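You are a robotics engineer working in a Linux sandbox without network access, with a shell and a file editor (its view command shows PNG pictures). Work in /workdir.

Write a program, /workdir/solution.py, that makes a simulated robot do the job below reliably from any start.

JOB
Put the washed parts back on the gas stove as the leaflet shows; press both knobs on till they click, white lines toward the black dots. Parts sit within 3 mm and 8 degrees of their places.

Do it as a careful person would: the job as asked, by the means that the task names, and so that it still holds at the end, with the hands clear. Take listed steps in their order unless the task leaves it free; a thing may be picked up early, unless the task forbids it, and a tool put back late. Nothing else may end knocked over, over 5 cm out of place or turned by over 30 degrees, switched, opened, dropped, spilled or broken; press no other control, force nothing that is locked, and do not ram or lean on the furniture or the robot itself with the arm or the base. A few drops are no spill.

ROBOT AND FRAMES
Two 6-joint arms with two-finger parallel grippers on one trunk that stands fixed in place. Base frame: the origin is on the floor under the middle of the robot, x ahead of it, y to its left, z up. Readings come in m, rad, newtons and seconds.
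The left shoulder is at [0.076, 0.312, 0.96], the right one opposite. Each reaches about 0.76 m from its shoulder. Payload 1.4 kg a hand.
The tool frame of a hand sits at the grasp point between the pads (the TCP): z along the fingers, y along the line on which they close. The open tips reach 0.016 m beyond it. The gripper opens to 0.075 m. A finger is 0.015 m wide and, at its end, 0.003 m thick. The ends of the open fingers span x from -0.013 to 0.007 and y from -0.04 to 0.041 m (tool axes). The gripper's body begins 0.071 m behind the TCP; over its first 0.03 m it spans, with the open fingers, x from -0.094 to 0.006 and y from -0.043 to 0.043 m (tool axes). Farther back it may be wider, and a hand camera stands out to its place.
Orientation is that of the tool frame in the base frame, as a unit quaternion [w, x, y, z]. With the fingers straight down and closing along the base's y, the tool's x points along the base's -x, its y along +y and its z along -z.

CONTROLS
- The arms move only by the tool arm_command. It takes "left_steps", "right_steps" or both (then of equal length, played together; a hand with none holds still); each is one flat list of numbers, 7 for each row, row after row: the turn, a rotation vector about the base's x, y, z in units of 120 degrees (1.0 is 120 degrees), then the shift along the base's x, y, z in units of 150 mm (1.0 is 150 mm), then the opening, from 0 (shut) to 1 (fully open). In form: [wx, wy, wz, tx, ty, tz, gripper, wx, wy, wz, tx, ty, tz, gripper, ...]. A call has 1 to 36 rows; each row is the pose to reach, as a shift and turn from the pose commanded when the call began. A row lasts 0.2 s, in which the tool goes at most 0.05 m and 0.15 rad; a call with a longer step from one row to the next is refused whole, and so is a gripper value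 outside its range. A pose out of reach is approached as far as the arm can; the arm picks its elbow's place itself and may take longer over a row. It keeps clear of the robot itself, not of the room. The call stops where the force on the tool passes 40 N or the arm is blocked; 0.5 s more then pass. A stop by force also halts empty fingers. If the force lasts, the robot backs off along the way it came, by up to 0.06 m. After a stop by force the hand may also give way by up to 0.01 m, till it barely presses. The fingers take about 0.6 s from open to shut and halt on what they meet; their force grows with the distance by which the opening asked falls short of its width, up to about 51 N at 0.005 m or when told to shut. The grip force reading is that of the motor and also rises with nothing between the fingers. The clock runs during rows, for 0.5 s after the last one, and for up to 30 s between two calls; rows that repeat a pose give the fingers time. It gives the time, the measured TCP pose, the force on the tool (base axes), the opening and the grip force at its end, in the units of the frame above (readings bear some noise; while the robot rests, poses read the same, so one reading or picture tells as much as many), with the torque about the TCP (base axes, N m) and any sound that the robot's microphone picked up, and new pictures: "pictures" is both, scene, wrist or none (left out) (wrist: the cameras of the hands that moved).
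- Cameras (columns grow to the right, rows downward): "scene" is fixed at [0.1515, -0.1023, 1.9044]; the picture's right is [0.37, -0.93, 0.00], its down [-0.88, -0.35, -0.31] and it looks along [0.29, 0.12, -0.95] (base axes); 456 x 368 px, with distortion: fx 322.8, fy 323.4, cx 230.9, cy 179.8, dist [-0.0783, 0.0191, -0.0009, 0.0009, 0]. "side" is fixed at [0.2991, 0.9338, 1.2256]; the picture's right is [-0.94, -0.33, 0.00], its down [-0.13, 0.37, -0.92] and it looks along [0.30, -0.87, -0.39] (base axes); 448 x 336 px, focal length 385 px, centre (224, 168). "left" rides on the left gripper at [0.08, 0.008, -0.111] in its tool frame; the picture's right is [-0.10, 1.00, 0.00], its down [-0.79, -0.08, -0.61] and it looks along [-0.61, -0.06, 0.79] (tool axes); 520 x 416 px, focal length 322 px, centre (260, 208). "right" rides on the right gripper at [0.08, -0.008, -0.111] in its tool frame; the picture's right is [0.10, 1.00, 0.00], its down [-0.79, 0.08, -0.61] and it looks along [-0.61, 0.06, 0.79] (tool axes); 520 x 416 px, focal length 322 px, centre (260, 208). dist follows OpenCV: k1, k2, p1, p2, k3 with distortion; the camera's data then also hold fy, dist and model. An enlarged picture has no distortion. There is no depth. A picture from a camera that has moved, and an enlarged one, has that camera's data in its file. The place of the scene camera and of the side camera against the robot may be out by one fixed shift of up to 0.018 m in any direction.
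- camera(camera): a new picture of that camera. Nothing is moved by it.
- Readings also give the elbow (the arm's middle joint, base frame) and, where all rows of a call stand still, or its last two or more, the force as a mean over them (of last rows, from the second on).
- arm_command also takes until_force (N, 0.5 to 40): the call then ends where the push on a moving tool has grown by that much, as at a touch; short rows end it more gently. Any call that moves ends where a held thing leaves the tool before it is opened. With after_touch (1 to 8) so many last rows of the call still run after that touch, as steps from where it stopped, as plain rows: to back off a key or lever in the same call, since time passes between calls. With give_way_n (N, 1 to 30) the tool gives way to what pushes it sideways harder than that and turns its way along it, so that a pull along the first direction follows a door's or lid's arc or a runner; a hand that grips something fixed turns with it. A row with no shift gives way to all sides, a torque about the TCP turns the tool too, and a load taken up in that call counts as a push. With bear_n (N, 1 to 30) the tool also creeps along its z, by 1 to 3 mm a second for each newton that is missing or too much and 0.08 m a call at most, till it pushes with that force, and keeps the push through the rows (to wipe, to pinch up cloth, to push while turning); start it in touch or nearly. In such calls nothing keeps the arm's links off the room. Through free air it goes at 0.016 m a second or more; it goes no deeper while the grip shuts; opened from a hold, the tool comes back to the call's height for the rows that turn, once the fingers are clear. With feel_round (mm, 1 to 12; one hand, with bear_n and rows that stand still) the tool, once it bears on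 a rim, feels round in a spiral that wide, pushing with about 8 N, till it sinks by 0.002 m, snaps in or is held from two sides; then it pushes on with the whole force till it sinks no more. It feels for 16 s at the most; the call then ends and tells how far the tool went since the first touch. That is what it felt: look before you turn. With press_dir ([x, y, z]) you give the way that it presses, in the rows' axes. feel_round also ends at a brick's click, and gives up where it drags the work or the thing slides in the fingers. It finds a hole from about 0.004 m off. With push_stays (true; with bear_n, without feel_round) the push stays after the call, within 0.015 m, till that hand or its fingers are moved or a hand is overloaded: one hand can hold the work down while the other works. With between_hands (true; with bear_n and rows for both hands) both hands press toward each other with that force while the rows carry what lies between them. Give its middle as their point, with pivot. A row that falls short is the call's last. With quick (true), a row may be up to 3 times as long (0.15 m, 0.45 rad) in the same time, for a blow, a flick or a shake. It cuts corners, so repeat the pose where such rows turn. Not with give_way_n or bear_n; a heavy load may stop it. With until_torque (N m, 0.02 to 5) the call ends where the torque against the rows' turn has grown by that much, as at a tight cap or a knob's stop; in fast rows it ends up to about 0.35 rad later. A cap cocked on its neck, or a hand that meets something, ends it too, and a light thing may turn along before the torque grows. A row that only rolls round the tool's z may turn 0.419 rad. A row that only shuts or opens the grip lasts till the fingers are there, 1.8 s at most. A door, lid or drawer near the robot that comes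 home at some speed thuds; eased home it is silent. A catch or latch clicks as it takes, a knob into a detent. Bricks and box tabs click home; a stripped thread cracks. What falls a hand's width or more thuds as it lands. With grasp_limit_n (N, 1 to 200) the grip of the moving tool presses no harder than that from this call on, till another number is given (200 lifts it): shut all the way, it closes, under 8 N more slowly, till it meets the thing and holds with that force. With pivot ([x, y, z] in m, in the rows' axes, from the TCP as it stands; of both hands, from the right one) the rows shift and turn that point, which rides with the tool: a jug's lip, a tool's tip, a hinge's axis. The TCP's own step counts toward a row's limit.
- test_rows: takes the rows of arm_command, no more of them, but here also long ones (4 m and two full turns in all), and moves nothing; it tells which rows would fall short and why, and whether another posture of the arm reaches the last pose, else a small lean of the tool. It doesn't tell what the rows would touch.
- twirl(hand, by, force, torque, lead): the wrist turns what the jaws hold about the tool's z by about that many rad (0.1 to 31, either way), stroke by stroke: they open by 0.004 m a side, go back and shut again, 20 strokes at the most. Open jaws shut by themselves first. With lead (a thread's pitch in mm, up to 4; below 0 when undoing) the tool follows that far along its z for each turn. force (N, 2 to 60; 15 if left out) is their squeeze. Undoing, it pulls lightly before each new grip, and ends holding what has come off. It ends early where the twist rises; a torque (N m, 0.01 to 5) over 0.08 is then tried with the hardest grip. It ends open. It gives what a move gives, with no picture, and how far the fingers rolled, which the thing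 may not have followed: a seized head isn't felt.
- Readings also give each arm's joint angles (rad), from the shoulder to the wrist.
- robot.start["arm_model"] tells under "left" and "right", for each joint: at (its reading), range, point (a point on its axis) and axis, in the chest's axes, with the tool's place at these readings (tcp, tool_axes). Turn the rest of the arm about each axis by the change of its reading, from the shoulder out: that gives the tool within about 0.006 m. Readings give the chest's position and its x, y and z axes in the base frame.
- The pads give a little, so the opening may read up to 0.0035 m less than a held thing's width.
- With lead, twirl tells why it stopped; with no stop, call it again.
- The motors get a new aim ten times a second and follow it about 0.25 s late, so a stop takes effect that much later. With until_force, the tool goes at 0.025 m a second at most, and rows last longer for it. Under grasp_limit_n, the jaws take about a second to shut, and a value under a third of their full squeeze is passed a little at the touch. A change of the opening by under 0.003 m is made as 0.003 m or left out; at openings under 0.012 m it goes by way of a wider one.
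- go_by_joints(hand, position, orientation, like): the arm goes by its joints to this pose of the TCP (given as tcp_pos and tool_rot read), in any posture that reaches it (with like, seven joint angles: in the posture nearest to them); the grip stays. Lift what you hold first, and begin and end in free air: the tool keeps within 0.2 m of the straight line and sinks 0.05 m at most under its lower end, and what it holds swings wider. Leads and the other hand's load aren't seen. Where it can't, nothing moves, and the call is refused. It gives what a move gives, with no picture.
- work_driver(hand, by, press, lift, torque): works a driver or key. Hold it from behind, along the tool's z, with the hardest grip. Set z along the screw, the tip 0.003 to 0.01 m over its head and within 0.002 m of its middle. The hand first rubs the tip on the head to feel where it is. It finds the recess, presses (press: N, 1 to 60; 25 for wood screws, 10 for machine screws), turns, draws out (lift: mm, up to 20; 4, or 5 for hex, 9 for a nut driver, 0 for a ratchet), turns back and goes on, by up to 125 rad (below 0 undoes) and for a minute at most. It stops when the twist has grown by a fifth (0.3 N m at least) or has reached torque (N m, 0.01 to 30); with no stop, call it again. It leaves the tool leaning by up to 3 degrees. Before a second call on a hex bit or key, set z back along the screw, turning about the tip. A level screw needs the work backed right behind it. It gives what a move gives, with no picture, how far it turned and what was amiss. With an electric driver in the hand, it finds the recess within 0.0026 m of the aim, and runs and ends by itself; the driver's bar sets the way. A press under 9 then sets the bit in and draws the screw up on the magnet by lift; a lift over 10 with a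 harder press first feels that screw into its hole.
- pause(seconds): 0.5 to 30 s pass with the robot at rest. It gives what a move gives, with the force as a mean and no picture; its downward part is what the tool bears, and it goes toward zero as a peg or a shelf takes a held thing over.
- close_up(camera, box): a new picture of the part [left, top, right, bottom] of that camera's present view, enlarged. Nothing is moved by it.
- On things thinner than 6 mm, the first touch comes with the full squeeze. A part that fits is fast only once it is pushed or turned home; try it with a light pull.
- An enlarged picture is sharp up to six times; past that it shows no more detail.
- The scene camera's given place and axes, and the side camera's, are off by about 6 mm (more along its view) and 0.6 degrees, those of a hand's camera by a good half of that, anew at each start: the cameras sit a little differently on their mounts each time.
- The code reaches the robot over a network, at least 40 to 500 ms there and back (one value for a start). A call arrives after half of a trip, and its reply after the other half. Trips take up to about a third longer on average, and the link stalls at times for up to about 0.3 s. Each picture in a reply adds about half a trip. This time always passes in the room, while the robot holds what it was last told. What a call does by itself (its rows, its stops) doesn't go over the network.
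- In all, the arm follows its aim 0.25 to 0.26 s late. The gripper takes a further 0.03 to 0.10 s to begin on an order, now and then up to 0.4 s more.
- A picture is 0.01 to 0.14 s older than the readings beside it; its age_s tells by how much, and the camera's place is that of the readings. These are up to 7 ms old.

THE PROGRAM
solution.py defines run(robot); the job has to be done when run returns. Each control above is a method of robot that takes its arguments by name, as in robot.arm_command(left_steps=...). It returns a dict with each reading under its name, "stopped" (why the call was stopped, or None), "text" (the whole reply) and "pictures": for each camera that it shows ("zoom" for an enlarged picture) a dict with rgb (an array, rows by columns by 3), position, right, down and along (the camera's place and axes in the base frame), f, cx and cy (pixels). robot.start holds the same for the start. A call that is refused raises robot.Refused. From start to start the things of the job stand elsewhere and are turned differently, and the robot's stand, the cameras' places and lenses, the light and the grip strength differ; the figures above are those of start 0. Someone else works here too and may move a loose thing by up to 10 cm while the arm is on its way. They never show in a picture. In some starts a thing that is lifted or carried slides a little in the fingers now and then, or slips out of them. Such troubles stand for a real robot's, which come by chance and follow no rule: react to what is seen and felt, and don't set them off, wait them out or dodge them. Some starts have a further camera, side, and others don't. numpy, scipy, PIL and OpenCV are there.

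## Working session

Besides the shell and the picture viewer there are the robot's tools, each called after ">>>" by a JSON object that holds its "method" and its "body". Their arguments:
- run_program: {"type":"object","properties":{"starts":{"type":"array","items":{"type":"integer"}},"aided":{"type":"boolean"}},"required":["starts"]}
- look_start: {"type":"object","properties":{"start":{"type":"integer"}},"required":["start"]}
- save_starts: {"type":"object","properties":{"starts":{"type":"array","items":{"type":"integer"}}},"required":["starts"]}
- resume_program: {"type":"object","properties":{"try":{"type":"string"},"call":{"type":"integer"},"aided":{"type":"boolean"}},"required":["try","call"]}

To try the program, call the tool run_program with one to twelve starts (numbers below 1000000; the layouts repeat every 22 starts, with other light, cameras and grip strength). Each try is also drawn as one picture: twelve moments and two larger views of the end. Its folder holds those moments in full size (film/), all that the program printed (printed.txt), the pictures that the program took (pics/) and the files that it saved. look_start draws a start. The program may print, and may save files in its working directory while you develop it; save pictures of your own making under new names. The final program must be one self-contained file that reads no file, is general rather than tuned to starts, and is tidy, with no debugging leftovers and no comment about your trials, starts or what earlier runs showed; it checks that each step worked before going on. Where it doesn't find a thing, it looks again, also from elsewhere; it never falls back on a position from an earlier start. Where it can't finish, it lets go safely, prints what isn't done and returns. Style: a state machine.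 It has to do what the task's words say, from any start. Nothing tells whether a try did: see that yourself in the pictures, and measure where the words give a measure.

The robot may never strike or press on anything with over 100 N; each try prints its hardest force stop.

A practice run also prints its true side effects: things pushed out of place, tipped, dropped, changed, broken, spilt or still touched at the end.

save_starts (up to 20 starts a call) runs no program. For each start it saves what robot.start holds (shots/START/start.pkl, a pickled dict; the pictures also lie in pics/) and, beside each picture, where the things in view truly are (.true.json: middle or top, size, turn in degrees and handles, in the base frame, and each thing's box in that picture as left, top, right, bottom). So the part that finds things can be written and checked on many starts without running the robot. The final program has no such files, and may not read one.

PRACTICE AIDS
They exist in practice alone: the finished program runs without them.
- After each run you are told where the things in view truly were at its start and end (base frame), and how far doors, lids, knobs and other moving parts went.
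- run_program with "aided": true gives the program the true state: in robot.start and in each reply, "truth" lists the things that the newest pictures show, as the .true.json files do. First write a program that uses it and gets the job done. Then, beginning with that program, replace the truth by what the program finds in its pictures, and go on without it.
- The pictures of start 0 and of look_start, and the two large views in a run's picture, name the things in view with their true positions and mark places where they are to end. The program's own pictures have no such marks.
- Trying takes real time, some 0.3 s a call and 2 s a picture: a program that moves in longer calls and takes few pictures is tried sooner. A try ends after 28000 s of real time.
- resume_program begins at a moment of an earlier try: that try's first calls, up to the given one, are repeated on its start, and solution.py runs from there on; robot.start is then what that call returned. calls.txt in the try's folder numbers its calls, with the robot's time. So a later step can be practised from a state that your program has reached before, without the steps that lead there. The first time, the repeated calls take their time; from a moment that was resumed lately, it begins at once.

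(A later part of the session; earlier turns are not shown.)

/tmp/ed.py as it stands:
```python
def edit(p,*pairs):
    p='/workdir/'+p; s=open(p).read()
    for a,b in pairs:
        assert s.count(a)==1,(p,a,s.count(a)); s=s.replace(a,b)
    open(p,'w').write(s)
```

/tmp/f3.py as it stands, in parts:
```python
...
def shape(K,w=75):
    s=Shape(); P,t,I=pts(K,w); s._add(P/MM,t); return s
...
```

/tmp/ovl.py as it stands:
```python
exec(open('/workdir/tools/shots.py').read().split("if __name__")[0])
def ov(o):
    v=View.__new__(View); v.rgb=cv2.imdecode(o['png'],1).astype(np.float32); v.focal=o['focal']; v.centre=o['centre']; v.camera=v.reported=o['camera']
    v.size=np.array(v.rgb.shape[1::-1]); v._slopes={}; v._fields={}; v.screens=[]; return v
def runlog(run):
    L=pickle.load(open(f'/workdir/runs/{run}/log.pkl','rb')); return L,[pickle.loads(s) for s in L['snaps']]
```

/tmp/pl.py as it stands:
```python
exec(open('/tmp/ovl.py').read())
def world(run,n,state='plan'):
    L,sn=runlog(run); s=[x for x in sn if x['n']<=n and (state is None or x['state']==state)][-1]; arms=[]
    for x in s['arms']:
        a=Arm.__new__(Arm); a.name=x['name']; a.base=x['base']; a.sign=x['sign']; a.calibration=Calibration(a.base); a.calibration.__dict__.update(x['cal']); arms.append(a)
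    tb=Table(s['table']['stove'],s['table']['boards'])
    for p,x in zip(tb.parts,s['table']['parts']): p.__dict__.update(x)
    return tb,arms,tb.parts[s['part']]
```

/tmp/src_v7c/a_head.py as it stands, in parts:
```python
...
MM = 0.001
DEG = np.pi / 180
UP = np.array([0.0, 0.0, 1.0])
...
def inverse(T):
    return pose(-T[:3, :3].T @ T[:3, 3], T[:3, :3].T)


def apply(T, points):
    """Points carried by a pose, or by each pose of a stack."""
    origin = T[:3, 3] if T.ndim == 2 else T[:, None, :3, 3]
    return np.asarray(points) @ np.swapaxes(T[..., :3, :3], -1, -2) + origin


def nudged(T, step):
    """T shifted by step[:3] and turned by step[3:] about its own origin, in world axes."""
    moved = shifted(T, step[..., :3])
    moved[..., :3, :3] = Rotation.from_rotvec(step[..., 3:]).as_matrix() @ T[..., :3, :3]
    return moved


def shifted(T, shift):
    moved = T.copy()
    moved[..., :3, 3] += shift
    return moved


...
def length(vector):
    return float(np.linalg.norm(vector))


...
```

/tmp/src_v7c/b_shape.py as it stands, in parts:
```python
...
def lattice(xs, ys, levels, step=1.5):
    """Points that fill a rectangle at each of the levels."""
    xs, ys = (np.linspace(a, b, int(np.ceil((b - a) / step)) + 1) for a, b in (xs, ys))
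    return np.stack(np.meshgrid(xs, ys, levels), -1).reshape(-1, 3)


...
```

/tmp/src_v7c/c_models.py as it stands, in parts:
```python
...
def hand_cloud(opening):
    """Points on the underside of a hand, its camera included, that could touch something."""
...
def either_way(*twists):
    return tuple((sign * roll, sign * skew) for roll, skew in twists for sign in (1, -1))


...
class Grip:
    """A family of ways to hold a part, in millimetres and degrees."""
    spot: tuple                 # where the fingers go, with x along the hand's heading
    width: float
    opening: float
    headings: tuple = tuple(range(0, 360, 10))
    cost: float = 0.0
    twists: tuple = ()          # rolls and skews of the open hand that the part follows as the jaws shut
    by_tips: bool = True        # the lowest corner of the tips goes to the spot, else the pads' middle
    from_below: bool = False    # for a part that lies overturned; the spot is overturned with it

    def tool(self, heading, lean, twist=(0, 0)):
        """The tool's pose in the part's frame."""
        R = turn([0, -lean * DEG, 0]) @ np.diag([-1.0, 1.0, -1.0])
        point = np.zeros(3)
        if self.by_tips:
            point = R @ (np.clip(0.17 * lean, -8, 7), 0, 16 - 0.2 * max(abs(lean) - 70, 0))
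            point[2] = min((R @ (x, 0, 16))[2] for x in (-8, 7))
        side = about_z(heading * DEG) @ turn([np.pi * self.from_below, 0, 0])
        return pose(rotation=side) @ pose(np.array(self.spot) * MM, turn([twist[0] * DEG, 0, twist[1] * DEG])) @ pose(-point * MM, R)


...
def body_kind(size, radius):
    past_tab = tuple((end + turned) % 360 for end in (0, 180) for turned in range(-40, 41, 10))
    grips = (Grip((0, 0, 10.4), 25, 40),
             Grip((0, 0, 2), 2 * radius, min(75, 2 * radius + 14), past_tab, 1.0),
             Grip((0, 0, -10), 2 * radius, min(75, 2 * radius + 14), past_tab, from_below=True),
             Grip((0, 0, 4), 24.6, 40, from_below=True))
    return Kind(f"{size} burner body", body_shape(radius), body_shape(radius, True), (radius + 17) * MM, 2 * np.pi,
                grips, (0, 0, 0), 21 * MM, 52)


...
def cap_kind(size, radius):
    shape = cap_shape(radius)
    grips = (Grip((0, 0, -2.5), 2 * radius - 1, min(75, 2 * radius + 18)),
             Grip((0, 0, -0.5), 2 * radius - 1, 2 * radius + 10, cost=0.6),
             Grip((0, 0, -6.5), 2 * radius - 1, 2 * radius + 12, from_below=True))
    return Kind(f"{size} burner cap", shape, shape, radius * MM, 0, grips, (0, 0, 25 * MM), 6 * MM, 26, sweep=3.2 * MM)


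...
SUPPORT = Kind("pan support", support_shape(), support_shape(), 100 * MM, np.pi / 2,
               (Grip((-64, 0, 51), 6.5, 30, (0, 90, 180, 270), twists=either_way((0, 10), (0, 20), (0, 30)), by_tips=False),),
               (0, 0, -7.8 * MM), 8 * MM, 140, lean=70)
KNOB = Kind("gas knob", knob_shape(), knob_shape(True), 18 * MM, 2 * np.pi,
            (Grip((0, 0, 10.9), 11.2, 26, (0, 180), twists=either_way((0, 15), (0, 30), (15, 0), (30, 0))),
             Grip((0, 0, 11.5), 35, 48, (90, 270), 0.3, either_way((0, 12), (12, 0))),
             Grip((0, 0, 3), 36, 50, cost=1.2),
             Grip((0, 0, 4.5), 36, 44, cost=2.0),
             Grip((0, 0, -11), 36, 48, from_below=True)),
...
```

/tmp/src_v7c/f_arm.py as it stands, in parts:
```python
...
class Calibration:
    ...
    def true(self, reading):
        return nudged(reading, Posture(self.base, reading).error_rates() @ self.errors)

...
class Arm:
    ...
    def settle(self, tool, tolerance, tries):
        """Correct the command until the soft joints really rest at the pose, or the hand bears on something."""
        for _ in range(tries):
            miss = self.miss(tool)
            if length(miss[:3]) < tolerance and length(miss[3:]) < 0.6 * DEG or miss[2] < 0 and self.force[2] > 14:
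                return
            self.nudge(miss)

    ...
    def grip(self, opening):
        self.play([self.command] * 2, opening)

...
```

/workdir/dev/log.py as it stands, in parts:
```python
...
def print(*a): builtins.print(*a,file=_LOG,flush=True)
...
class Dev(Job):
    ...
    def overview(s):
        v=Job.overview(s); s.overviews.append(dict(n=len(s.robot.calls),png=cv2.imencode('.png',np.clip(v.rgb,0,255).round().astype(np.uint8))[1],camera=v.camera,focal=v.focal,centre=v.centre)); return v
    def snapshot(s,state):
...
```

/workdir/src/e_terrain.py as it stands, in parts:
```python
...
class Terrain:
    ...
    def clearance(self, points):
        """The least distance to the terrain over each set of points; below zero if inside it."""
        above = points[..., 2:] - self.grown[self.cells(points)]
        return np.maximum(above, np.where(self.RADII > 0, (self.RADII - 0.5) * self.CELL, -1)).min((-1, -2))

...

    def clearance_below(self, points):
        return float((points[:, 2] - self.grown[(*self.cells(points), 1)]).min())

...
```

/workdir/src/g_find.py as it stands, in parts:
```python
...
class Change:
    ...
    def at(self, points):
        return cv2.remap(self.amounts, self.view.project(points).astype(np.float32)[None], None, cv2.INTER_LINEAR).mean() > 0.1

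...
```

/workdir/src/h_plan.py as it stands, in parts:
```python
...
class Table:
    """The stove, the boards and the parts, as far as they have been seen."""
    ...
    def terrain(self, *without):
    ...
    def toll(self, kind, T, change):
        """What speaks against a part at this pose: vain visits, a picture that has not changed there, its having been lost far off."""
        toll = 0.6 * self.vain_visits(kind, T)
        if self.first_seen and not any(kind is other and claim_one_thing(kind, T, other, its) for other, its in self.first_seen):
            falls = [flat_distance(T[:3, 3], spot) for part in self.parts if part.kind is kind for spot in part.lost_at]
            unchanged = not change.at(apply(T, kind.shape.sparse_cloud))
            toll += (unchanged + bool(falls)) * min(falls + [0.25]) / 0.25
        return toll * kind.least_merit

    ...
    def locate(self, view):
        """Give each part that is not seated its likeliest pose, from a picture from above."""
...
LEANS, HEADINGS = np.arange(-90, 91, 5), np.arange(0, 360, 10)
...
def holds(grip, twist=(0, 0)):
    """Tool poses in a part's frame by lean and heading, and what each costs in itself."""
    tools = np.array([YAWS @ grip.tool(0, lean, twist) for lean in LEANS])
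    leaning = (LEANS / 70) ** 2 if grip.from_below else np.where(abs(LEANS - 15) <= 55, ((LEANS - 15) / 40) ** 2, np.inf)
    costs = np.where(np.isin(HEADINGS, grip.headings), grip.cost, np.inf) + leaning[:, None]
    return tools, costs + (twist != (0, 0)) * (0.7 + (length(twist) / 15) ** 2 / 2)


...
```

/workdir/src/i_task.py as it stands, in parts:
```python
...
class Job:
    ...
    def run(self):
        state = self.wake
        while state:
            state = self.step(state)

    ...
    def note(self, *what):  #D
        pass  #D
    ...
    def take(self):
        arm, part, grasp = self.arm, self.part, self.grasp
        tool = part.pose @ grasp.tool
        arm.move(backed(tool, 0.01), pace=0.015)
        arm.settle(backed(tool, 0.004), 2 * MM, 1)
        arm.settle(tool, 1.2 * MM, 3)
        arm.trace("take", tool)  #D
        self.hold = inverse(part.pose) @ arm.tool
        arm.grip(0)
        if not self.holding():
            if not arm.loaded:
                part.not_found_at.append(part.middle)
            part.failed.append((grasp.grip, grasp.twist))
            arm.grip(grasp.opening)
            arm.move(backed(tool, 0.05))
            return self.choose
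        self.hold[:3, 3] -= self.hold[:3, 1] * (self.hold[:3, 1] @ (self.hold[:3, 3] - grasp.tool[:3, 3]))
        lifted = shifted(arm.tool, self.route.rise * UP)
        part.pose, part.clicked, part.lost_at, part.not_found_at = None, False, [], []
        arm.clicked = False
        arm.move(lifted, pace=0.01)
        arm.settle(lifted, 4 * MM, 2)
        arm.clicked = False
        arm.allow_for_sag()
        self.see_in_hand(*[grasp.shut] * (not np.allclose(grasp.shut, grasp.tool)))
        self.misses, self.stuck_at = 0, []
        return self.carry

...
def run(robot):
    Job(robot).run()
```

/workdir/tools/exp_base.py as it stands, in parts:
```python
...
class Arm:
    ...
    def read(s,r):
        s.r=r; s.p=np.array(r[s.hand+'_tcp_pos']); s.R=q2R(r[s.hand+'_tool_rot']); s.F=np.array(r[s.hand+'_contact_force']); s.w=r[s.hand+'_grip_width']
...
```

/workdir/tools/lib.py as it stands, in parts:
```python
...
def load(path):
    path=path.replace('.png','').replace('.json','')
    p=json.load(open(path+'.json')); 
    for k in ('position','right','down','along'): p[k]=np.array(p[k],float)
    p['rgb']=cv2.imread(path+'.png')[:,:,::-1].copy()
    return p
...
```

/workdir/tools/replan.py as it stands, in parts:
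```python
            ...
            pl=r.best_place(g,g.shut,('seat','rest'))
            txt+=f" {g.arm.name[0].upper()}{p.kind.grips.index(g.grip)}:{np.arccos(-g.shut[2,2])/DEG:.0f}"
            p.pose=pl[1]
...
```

```bash
cd /workdir; python - <<'E'
exec(open('/tmp/ed.py').read())
edit('src/c_models.py',
('''    cost: float = 0.0
    twists''','''    cost: float = 0.0
    leans: tuple = (-90, 90)    # as far as the rest of the part leaves room for the fingers
    twists'''),
('Grip((0, 0, 10.4), 25, 40),','Grip((0, 0, 10.4), 25, 40, leans=(-40, 70)),'),
('Grip((0, 0, 4), 24.6, 40, from_below=True)','Grip((0, 0, 4), 24.6, 40, leans=(-40, 90), from_below=True)'),
('''2 * radius - 1, 2 * radius + 10, cost=0.6),''','''2 * radius - 1, 2 * radius + 10, cost=0.6, twists=either_way((8, 0))),'''),
('''(0, 90, 180, 270), twists=either_way((0, 10), (0, 20), (0, 30)), by_tips=False),),''','''(0, 90, 180, 270), 0, (-40, 70), either_way((0, 10), (0, 20), (0, 30)), by_tips=False),),'''),
('''11.2, 26, (0, 180), twists=either_way(''','''11.2, 26, (0, 180), 0, (-40, 70), either_way('''),
('''(90, 270), 0.3, either_way((0, 12), (12, 0))),''','''(90, 270), 0.3, twists=either_way((0, 12), (12, 0))),'''))
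edit('src/h_plan.py',
('''    leaning = (LEANS / 70) ** 2 if grip.from_below else np.where(abs(LEANS - 15) <= 55, ((LEANS - 15) / 40) ** 2, np.inf)
    costs = np.where(np.isin(HEADINGS, grip.headings), grip.cost, np.inf) + leaning[:, None]
''','''    leaning = (LEANS / 70) ** 2 if grip.from_below else ((LEANS - 15) / 40) ** 2
    allowed = np.outer(np.clip(LEANS, *grip.leans) == LEANS, np.isin(HEADINGS, grip.headings))
    costs = np.where(allowed, grip.cost + leaning[:, None], np.inf)
'''))
E
sed -i 's/txt+=f" {g.arm.name\[0\].upper()}{p.kind.grips.index(g.grip)}:/txt+=f" {g.arm.name[0].upper()}{p.kind.grips.index(g.grip)}{chr(116)*(g.twist!=(0,0))}:/' tools/replan.py
(python tools/replan.py runs/020_start* > /tmp/rp3.txt &  python tools/replan.py runs/023_start* > /tmp/rp4.txt; wait); cat /tmp/rp3.txt /tmp/rp4.txt; echo; cat /tmp/rp2.txt | head -12
```

```text
22 lbod L0:45|sbod R0:45|lcro R0:50|scro R1:40|lcap L0:45|scap R0:40|psup L0:65|psup R0:55|gkno L2:35|gkno R1:25
36 lbod L0:35 L0:45|sbod R0:40|lcro R0:45|scro L1:35 R1:35|lcap L0:45|scap R1t:35|psup L0:35|psup R0:50|gkno L1:30|gkno R1:15
39 lbod L0:40 L0:45|sbod R0:40|lcro R1:45|scro R1:35|lcap L0:45|scap R0:35|psup L0:40|psup R0:45|gkno L0:25|gkno R1:5
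40 lbod L0:40 R0:45|sbod R0:40|lcro R1:45|scro R1:35|lcap L1:45|scap R0:35|psup L0:50|psup R0:45|gkno L0:30|gkno R1:5
41 lbod L0:45 R0:45|sbod R0:40|lcro R0:45|scro L1:45 R1:35|lcap R1:45|scap R0:35|psup L0:50|psup R0:40|gkno R0:55 R1:30|gkno R1:15
42 lbod L0:45|sbod R0:40|lcro R1:45|scro L1:40 R1:35|lcap R0:45|scap R0:35|psup L0:45|psup R0:55|gkno L0:30|gkno R0t:10
44 lbod L0:45|sbod R0:45|lcro R0:50|scro R1:40|lcap L0:45|scap R0:40|psup L0:65|psup R0:55|gkno L2:35|gkno R1:25
45 lbod L0:35|sbod R0:40|lcro L1:45|scro L0:50|lcap L1:35|scap R0:40|psup L0:35|psup R0:30|gkno L0:15|gkno R1:25
46 lbod L0:50|sbod R0:35|lcro R0:40|scro L1:45 R1:30|lcap R0:40|scap R0:30|psup L0:50|psup R0t:60|gkno L1:35|gkno R1:40 R1:5
47 lbod L0:45|sbod R0:45|lcro R0:45|scro L1:40 R1:35|lcap L0:45|scap R0:35|psup L0:45|psup R0:35|gkno L0:30|gkno R0:15
48 lbod L0:45|sbod R0:35|lcro R1:45|scro L1:40 R1:35|lcap R1:45|scap R0:35|psup L0:60|psup R0:40|gkno L0:30|gkno R1:15
49 lbod L0:45|sbod R0:35|lcro R1:45|scro R1:50|lcap R1:45|scap R0:35|psup L0:45|psup R0:55|gkno L0:30|gkno R2:70 R0:20
50 lbod L0:30 L0:40|sbod R0:40|lcro R0:50|scro L1:25 R1:40|lcap L0:40|scap R0:40|psup L0:35|psup R0:40|gkno L0:20|gkno R0:15
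51 lbod L0:35 L0:45|sbod R0:40|lcro R1:45|scro L1:35 R1:35|lcap L0:45|scap R0:35|psup L0:45|psup R0:40|gkno L1t:5|gkno R0:15
52 lbod L0:45|sbod R0:40|lcro R0:45|scro L1:30 R1:35|lcap L0:45|scap R0:35|psup L0:50|psup R0:55|gkno L0:20|gkno R0:20
53 lbod L0:45|sbod R0:40|lcro R1:45|scro L1:40 R1:35|lcap R0:45|scap R0:35|psup L0:40|psup R0:60|gkno L0t:25|gkno R1:15
54 lbod L0:45|sbod R0:35|lcro R0:45|scro R1:35|lcap L0:45|scap R0:35|psup L0:55|psup R0:40|gkno L0:30|gkno R1:15
55 lbod L0:45|sbod R0:40|lcro R0:45|scro R1:50|lcap NONE|scap R1t:30|psup L0:50|psup R0:30|gkno L0:30|gkno R1t:20
56 lbod L0:40 R0:45|sbod R0:35|lcro R1:45|scro R1:30|lcap R1:45|scap R0:30|psup L0:45|psup R0:45|gkno L0:30|gkno R0:15
57 lbod L0:30 L0:40|sbod R0:45|lcro L1:40|scro L1:25 R1:40|lcap L1:45|scap R0:40|psup L0:60|psup R0:60|gkno L0:20|gkno R1:0
58 lbod L0:35 L0:45|sbod R0:40|lcro R0:45|scro L1:35 R1:35|lcap L0:45|scap R0:30|psup L0:35|psup R0:55|gkno L1:30|gkno R1:15
59 lbod L0:45|sbod R0:35|lcro R0:45|scro L1:40 R1:30|lcap L0:45|scap R0:30|psup L0:60|psup R0:50|gkno L1:30|gkno R1:5
60 lbod L0:45|sbod R0:40|lcro R1:50|scro R1:35|lcap L0:45|scap R0:40|psup L0:60|psup R0:45|gkno L0:25|gkno R1:0
61 lbod L0:40 L0:45|sbod R0:35|lcro R1:45|scro R1:35|lcap L0:45|scap R0:35|psup L0:40|psup R0:45|gkno L0:25|gkno R1:5

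20 lbod L0:45|sbod R0:35|lcro R1:45|scro L1:40 R1:35|lcap R0:45|scap R0:35|psup L0:45|psup R0:55|gkno L0:30|gkno R0:10
22 lbod L0:45|sbod R0:45|lcro R0:50|scro R1:40|lcap L0:45|scap R0:40|psup L0:60|psup R0:55|gkno L2:30|gkno R1:25
23 lbod L0:35|sbod R0:40|lcro L0:45|scro L1:50|lcap L0:35|scap R0:40|psup L0:35|psup R0:30|gkno L0:15|gkno R1:25
26 lbod L0:45|sbod R0:35|lcro R1:45|scro L1:40 R1:35|lcap R1:45|scap R0:35|psup L0:60|psup R0:40|gkno L1:35|gkno R1:15
27 lbod L0:45|sbod R0:35|lcro R1:45|scro R1:50|lcap R0:45|scap R0:35|psup L0:45|psup R0:55|gkno L0:30|gkno R0:70 R0:20
29 lbod L0:35 L0:45|sbod R0:40|lcro R1:45|scro L1:35 R1:35|lcap L0:45|scap R0:35|psup L0:45|psup R0:40|gkno L1:0|gkno R0:15
30 lbod L0:45|sbod R0:40|lcro R0:45|scro L1:30 R1:35|lcap L0:45|scap R0:35|psup L0:45|psup R0:55|gkno L0:20|gkno R0:20
31 lbod L0:45|sbod R0:40|lcro R0:45|scro L1:40 R1:35|lcap L1:45|scap R0:35|psup L0:40|psup R0:60|gkno L0:25|gkno R1:15
32 lbod L0:45|sbod R0:35|lcro R0:45|scro R1:35|lcap L0:45|scap R0:35|psup L0:55|psup R0:40|gkno L0:30|gkno R1:15
33 lbod L0:45|sbod R0:40|lcro R0:45|scro R1:50|lcap L1:10 L0:45|scap R1:30|psup L0:50|psup R0:30|gkno L0:30|gkno R1:20
34 lbod L0:40 R0:45|sbod R0:35|lcro R1:45|scro R1:30|lcap R0:45|scap R0:30|psup L0:45|psup R0:45|gkno L0:30|gkno R0:15
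43 lbod L0:50|sbod R0:35|lcro R1:45|scro L1:50 R1:35|lcap R0:45|scap R0:45|psup L0:55|psup R0:50|gkno L0:35|gkno R1:15
```

```bash
cd /workdir; python - <<'E'
exec(open('/tmp/ed.py').read())
edit('src/c_models.py',
('''2 * radius - 1, 2 * radius + 10, cost=0.6, twists=either_way((8, 0))),''','''2 * radius - 1, 2 * radius + 10, cost=0.6),
             Grip((0, 0, -0.5), 2 * radius - 1, 2 * radius + 10, cost=3.0, twists=either_way((8, 0))),'''))
E
awk -v a=570 -v b=600 '{if(match($0,/#[0-9]+/)){n=substr($0,RSTART+1,RLENGTH-1)+0}} n>=a&&n<=b' runs/024_start3/log.txt | cut -c1-150 | head -40; python tools/calls.py 024_start3 583 591; rm -f view/m.png; python tools/pick.py 0.7 024_start3:575-596
```

```text
  #574 stove followed s0.52 m448 [-0.0 -0.0 0.0 0.0 -0.0 -0.0]
  searching harder for gas knob
  found gas knob of the left burner s0.00 m30 c30 t0 [-104.  212.  -70.]
  found gas knob of the right burner s0.59 m68 c65 t12 [-138. -254.  -54.]
#574 calibrate
#574 choose
== gas knob of the left burner left t1016
#574 look
  #577 look s0.60 m79 [4.3 -6.0 0.5 0.1 0.0 27.2] tilt0
  #577 drop 0.5
#577 plan
#577 approach g2 lean45 w75.1 F[-1 1 2] c7.5 tw0
  #580 approach s0.62 m56 [4.7 2.9 0.9 -0.4 -0.2 -0.3] tilt0
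#580 take
      take [ 0.3  0.2 -0.   0.  -0.1 -0. ] lag [-2.4  1.5 -1.6] F [-8. -1.  3.]
  #589 in hand s0.67 m60 [-0.0 -1.6 0.5 0.2 -0.2 0.0] tilt0
#589 carry g2 lean45 w34.8 F[0 1 -3] 
#590 align g2 lean45 w33.7 F[-2 2 -0] rest
  #592 in hand s0.76 m69 [-2.6 7.5 0.2 68.9 16.2 5.6] tilt71
  #593 stove IGNORED z86 s0.69 m90 [-3.8 -3.4 -1.8 -0.2 0.2 1.5]
#593 carry g2 lean116 w33.7 F[-2 2 1] 
#594 align g2 lean116 w33.7 F[-2 3 2] rest
  #596 in hand s0.86 m88 [0.3 -0.2 0.3 0.5 0.3 1.2] tilt37
  #597 stove IGNORED z867 s0.19 m-4 [-2.1 15.1 15.9 -0.5 -5.7 4.1]
      seen [ 1.5 -2.3 13.1  1.3  0.9  0.7] lag [-1.2  1.9  1.1] F [-1.  3.  2.]
      sink [ 1.  -0.   6.2 -0.3 -0.1  0.3] lag [-2.2  1.8 -1.2] F [ 0. -0.  2.]
      sink [-0.2 -0.1  1.9 -0.2 -0.1  0.2] lag [-2.   1.9 -0.6] F [ 0. -0.  2.]
      sink [-0.8  0.2  0.4  0.   0.2  0. ] lag [-1.2  1.7 -0.3] F [-4.  5.  2.]
      sink [-0.6  0.2  0.6 -0.1  0.1 -0. ] lag [-0.6  1.6 -0.7] F [-2.  2.  2.]
      sink [ 0.4 -1.   1.7 -0.3 -0.5 -0.2] lag [-0.9  2.5 -2.2] F [-1.  2. -0.]
      sink [ 0.3 -0.7  1.2 -0.2 -0.4 -0.2] lag [-1.2  3.1 -2.7] F [ 1. -1. -0.]
      sink [-0.4 -0.2 -2.3  0.4  0.5  0.1] lag [-0.9  3.5  0.1] F [-1.  1. -2.]
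583 l t1082.0 1 d [-0.2 -3.7 -1.8] g50 p [522.6 110.1 763.7] F [0. 1. 2.] M [0.05, -0.03, 0.03] w50.0 gf 0.1   
584 l t1082.8 1 d [-0.8 -0.1 -1.8] g50 p [522.1 110.2 761.9] F [-8. -1.  3.] M [0.07, -0.07, 0.01] w50.0 gf 0.1   
585 l t1084.1 2 d [0. 0. 0.] g0 p [522.4 109.7 761.6] F [2. 1. 1.] M [0.11, 0.03, 0.04] w34.8 gf 59.4   
586 l t1085.5 4 d [ 2.8 -1.8 26.3] g0 p [524.2 111.2 783.5] F [ 9.  0. -2.] M [0.14, -0.06, -0.02] w34.8 gf 58.9   
587 l t1086.4 1 d [-1.6 -1.3  3.1] g0 p [522.4 110.8 786. ] F [-2.  1. -2.] M [0.04, -0.07, 0.0] w34.8 gf 59.1   
588 r t1088.4 1 d [0 0 0] g0 p [ 104.9 -524.8  982.7] F [ 0.  0. -0.] M [-0.04, -0.02, 0.0] w74.4 gf 0.1 {'seconds': 1.3}  
590 l t1093.3 18 d [ -19.4 -207.5   61.1] g0 p [ 501.2 -100.3  853.3] F [-2.  2. -0.] M [-0.04, 0.06, -0.09] w33.7 gf 59.2   
591 r t1095.3 1 d [0 0 0] g0 p [ 104.8 -524.8  982.7] F [ 0. -0.  1.] M [-0.03, 0.02, -0.03] w74.4 gf 0.0 {'seconds': 1.3}  
```

```bash
cd /workdir; cat > /tmp/s12.py <<'E'
exec(open('/tmp/pl.py').read())
L,sn=runlog('024_start3'); C=pickle.load(open('runs/024_start3/calls.pkl','rb'))
s=[x for x in sn if x['state']=='carry' and x['n']==589][0]; tb,arms,p=world('024_start3',589,'carry'); a=arms[0]
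cmd=s['arms'][0]['command']; hold=s['rest']['hold']
rows=np.array(C[589]['kw']['left_steps']).reshape(-1,7)
for r in rows[:9]:
    T=a.calibration.true(nudged(cmd,np.r_[r[3:6]*0.15,r[:3]*120*DEG])); K=apply(inverse(tb.stove)@T@inverse(hold),KNOB.shape.sparse_cloud)/MM
    H=apply(inverse(tb.stove)@T,hand_cloud(35))/MM
    print('knob y',K[:,1].min().round(),'z',K[:,2].min().round(),'hand low',H[H[:,2].argmin()].round(), 'room',(tb.terrain().clearance(apply(T,hand_cloud(35)))/MM).round())
E
python /tmp/s12.py
```

```text
knob y 186.0 z -14.0 hand low [-118.  207.  -12.] room 5.0
knob y 186.0 z 12.0 hand low [-119.  207.   14.] room 15.0
knob y 186.0 z 12.0 hand low [-119.  207.   14.] room 15.0
knob y 170.0 z 26.0 hand low [-120.  189.   28.] room 23.0
knob y 153.0 z 26.0 hand low [-81. 172.  29.] room 15.0
knob y 136.0 z 26.0 hand low [-83. 156.  29.] room 15.0
knob y 119.0 z 26.0 hand low [-84. 140.  29.] room 15.0
knob y 110.0 z 44.0 hand low [-126.  129.   47.] room 33.0
knob y 102.0 z 62.0 hand low [-127.  120.   65.] room 25.0
```

View /workdir/view/m.png

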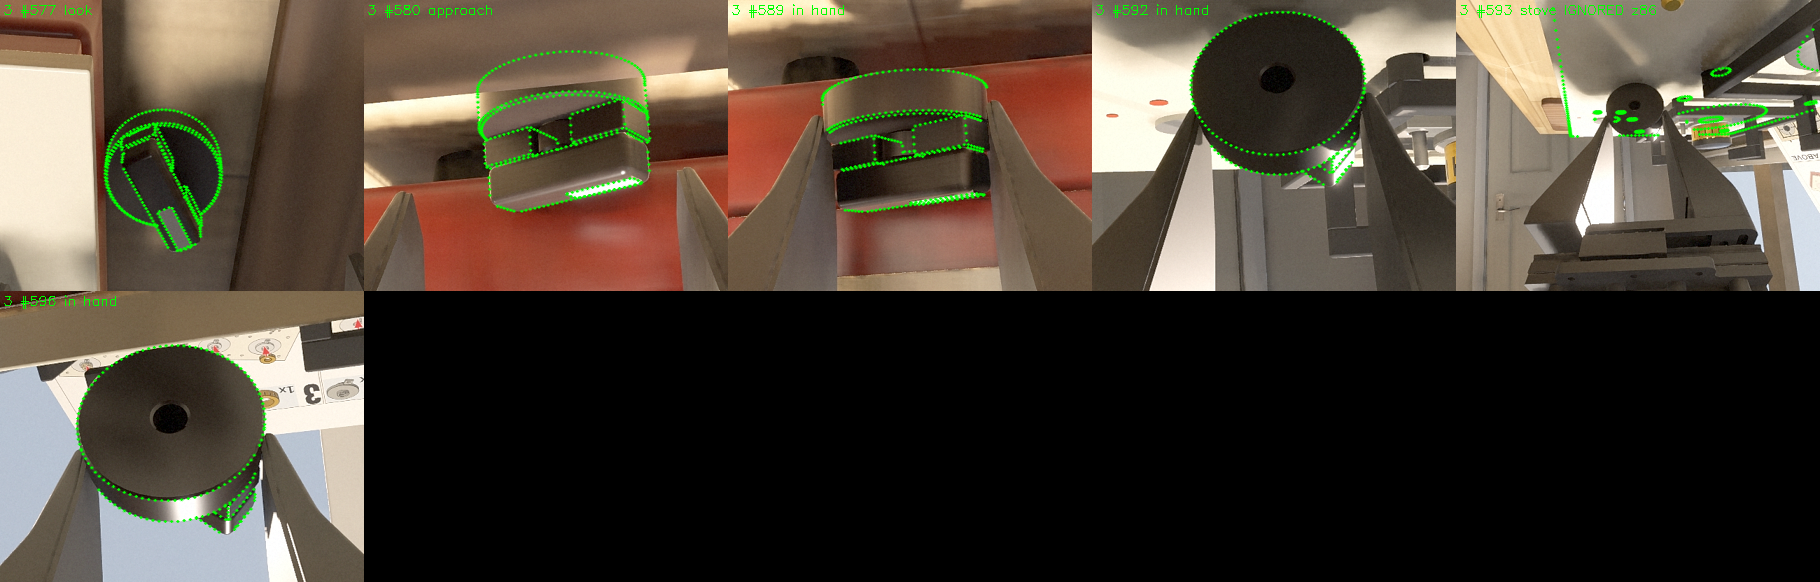

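```bash
cd /workdir; python - <<'E'
exec(open('/tmp/ed.py').read())
edit('src/e_terrain.py',
('''    def clearance_below(''','''    def way_out(self, points):
        """The small level shift that best frees the points, as from under a rim."""
        shifts = lattice((-10, 10), (-10, 10), (0,), 10) * MM
        room = np.minimum(self.clearance(points + shifts[:, None]), 5 * MM)
        return shifts[np.argmax(room - 0.1 * np.linalg.norm(shifts, axis=1))]

    def clearance_below('''))
edit('src/i_task.py',
('''        lifted = shifted(arm.tool, self.route.rise * UP)
''','''        lifted = shifted(arm.tool, self.route.rise * UP)
        aside = self.route.around.way_out(apply(lifted @ inverse(self.hold), part.kind.shape.sparse_cloud))
        self.note("aside %s" % (aside / MM)) if aside.any() else None  #D
'''),
('''        arm.settle(lifted, 4 * MM, 2)''','''        arm.settle(shifted(lifted, aside), 4 * MM, 2)'''))
E
cat > /tmp/loc4.py <<'E'
exec(open('/tmp/ovl.py').read())
import builtins
def replay(run):
    L,sn=runlog(run); first=ov(L['overviews'][0]); d0=[x for x in sn if x['table']][0]['table']; seen=set()
    for o in L['overviews'][1:]:
        view=ov(o); i=[j for j,x in enumerate(sn) if x['n']<o['n']][-1]; before=sn[i]; k=before['part']
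        if before['state']!='survey' or k in seen: continue
        seen.add(k)
        d=before['table']; tb=Table(d['stove'],d['boards'])
        for p,x in zip(tb.parts,d['parts']): p.__dict__.update(x)
        tb.first_view=first; tb.first_seen=[(p.kind,x['pose']) for p,x in zip(tb.parts,d0['parts'])]
        out=[]; globals()['print']=lambda *a: out.append(' '.join(map(str,a))); t=time.time(); tb.locate(view); globals()['print']=builtins.print
        errs=[]
        for q,part in enumerate(tb.parts):
            if part.seated: continue
            cands=[[x['table']['parts'][j]['pose'] for x in sn[i:] if x['state']=='take' and x['part']==j][:1] for j in range(10) if tb.parts[j].kind is part.kind and not tb.parts[j].seated]
            cands=[apply(c[0],part.kind.middle) for c in cands if c]
            old=sn[i+1]['table']['parts'][q]['pose']
            if not cands: continue
            e=999 if part.pose is None else min(length(part.middle-c) for c in cands)/MM
            eo=999 if old is None else min(length(apply(old,part.kind.middle)-c) for c in cands)/MM
            if e>20 or eo>20: errs.append(f'{q}{"*"*(q==k)}:{e:.0f}(was {eo:.0f})')
        print(run[4:],o['n'],k,'H'*any('harder' in x for x in out),*errs,flush=True)
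for a in sys.argv[1:]: replay(a)
E
(python /tmp/loc4.py 024_start{1,2,3,5,6,8} > /tmp/l1.txt 2>&1 & python /tmp/loc4.py 024_start{12,13,15,16,17,19} > /tmp/l2.txt 2>&1; wait); paste /tmp/l1.txt /tmp/l2.txt | column -t -s$'\t'
```

```text
Still running in the background as job /tmp/bash_jobs.1000/24fc49651714 (pid 10150).
```

```bash
cd /workdir; paste -d'|' /tmp/l1.txt /tmp/l2.txt
```

```text
start1 61 0 |start12 64 0 
start1 127 1 |start12 131 1 
start1 188 2 |start12 214 2 
start1 308 3 |start12 327 4 
start1 465 6 |start12 394 5 
start2 192 3  6:70(was 70)|start12 464 6 H 8:150(was 179)
start2 261 4  4*:27(was 27) 6:70(was 70)|start12 535 7 
start2 380 6 |start12 675 9 
start2 488 8 H|start13 222 3  5:57(was 57) 7:731(was 731)
start3 220 3  8:36(was 36)|start13 301 4  5:57(was 57) 7:731(was 731)
start3 287 4 |start13 365 5  7:731(was 731)
start3 423 5 |start13 468 6 H
start3 574 8 H 8*:92(was 10)|start15 62 0  0*:62(was 62)
start3 695 9 H|start15 133 1 
start5 63 0 |start15 325 4 
start5 139 1 |start15 431 6 
start5 235 2 |start16 58 0 
start5 349 4 |start16 161 2 
start5 416 5 |start16 274 4 
start5 524 7 H|start16 337 5 
start6 59 0  6:81(was 81) 7:652(was 652)|start16 442 7 
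start6 179 2  6:81(was 81) 7:652(was 652)|start16 507 8 
start6 245 3 H 4:669(was 681) 6:81(was 81) 7:652(was 652)|start17 122 1 
start6 301 4  6:81(was 81) 7:652(was 652)|start17 275 4 
start6 400 6  7:652(was 652)|start17 395 6 
start8 65 0 |start17 468 7 
start8 133 1 H|start17 539 8 
start8 235 2 H|start17 643 9 
|start19 61 0 
|start19 180 2 
|start19 243 3 H
|start19 363 4 
|start19 453 5 H 5*:455(was 104)
```

```bash
cd /workdir; python - <<'E'
exec(open('/tmp/ed.py').read())
edit('src/h_plan.py',
('''            unchanged = not change.at(apply(T, kind.shape.sparse_cloud))
            toll += (unchanged + bool(falls)) * min(falls + [0.25]) / 0.25
''','''            toll += min(falls, default=1) > 0.02 and not change.at(apply(T, kind.shape.sparse_cloud))
            toll += np.interp(min(falls, default=0), (0.1, 0.25), (0, 1))
'''))
E
cat > /tmp/s13.py <<'E'
exec(open('/tmp/ovl.py').read())
for run,n in (('024_start19',453),('024_start3',574),('024_start2',506)):
    L,sn=runlog(run); first=ov(L['overviews'][0]); d0=[x for x in sn if x['table']][0]['table']
    o=[o for o in L['overviews'] if o['n']==n][0]; before=[x for x in sn if x['n']<n][-1]
    d=before['table']; tb=Table(d['stove'],d['boards'])
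    for p,x in zip(tb.parts,d['parts']): p.__dict__.update(x)
    tb.first_view=first; tb.first_seen=[(p.kind,x['pose']) for p,x in zip(tb.parts,d0['parts'])]
    print(run); tb.locate(ov(o))
E
python /tmp/s13.py; ./build.sh dev/spy.py dev/log.py dev/drop.py
```

```text
024_start19
  searching harder for small burner cap
  found pan support of the left burner s0.63 m569 c568 t5 [ 66. 298. -62.]
  found gas knob of the left burner s0.60 m71 c68 t17 [-85. 280. -50.]
  found small burner cap of the right burner s0.00 m26 c26 t0 [ -32. -213.  -55.]
  found gas knob of the right burner s0.59 m67 c66 t4 [-192. -359.  -55.]
  found pan support of the right burner s0.69 m742 c742 t0 [  62. -357.  -56.]
024_start3
  searching harder for gas knob
  found gas knob of the left burner s0.00 m30 c30 t0 [-104.  212.  -70.]
  found gas knob of the right burner s0.59 m68 c65 t12 [-138. -254.  -54.]
024_start2
  searching harder for gas knob
  found gas knob of the left burner s0.57 m41 c38 t166 [-99. 224. -36.]
  found gas knob of the right burner s0.56 m72 c66 t34 [-108. -445.  -60.]
2271 solution.py
```

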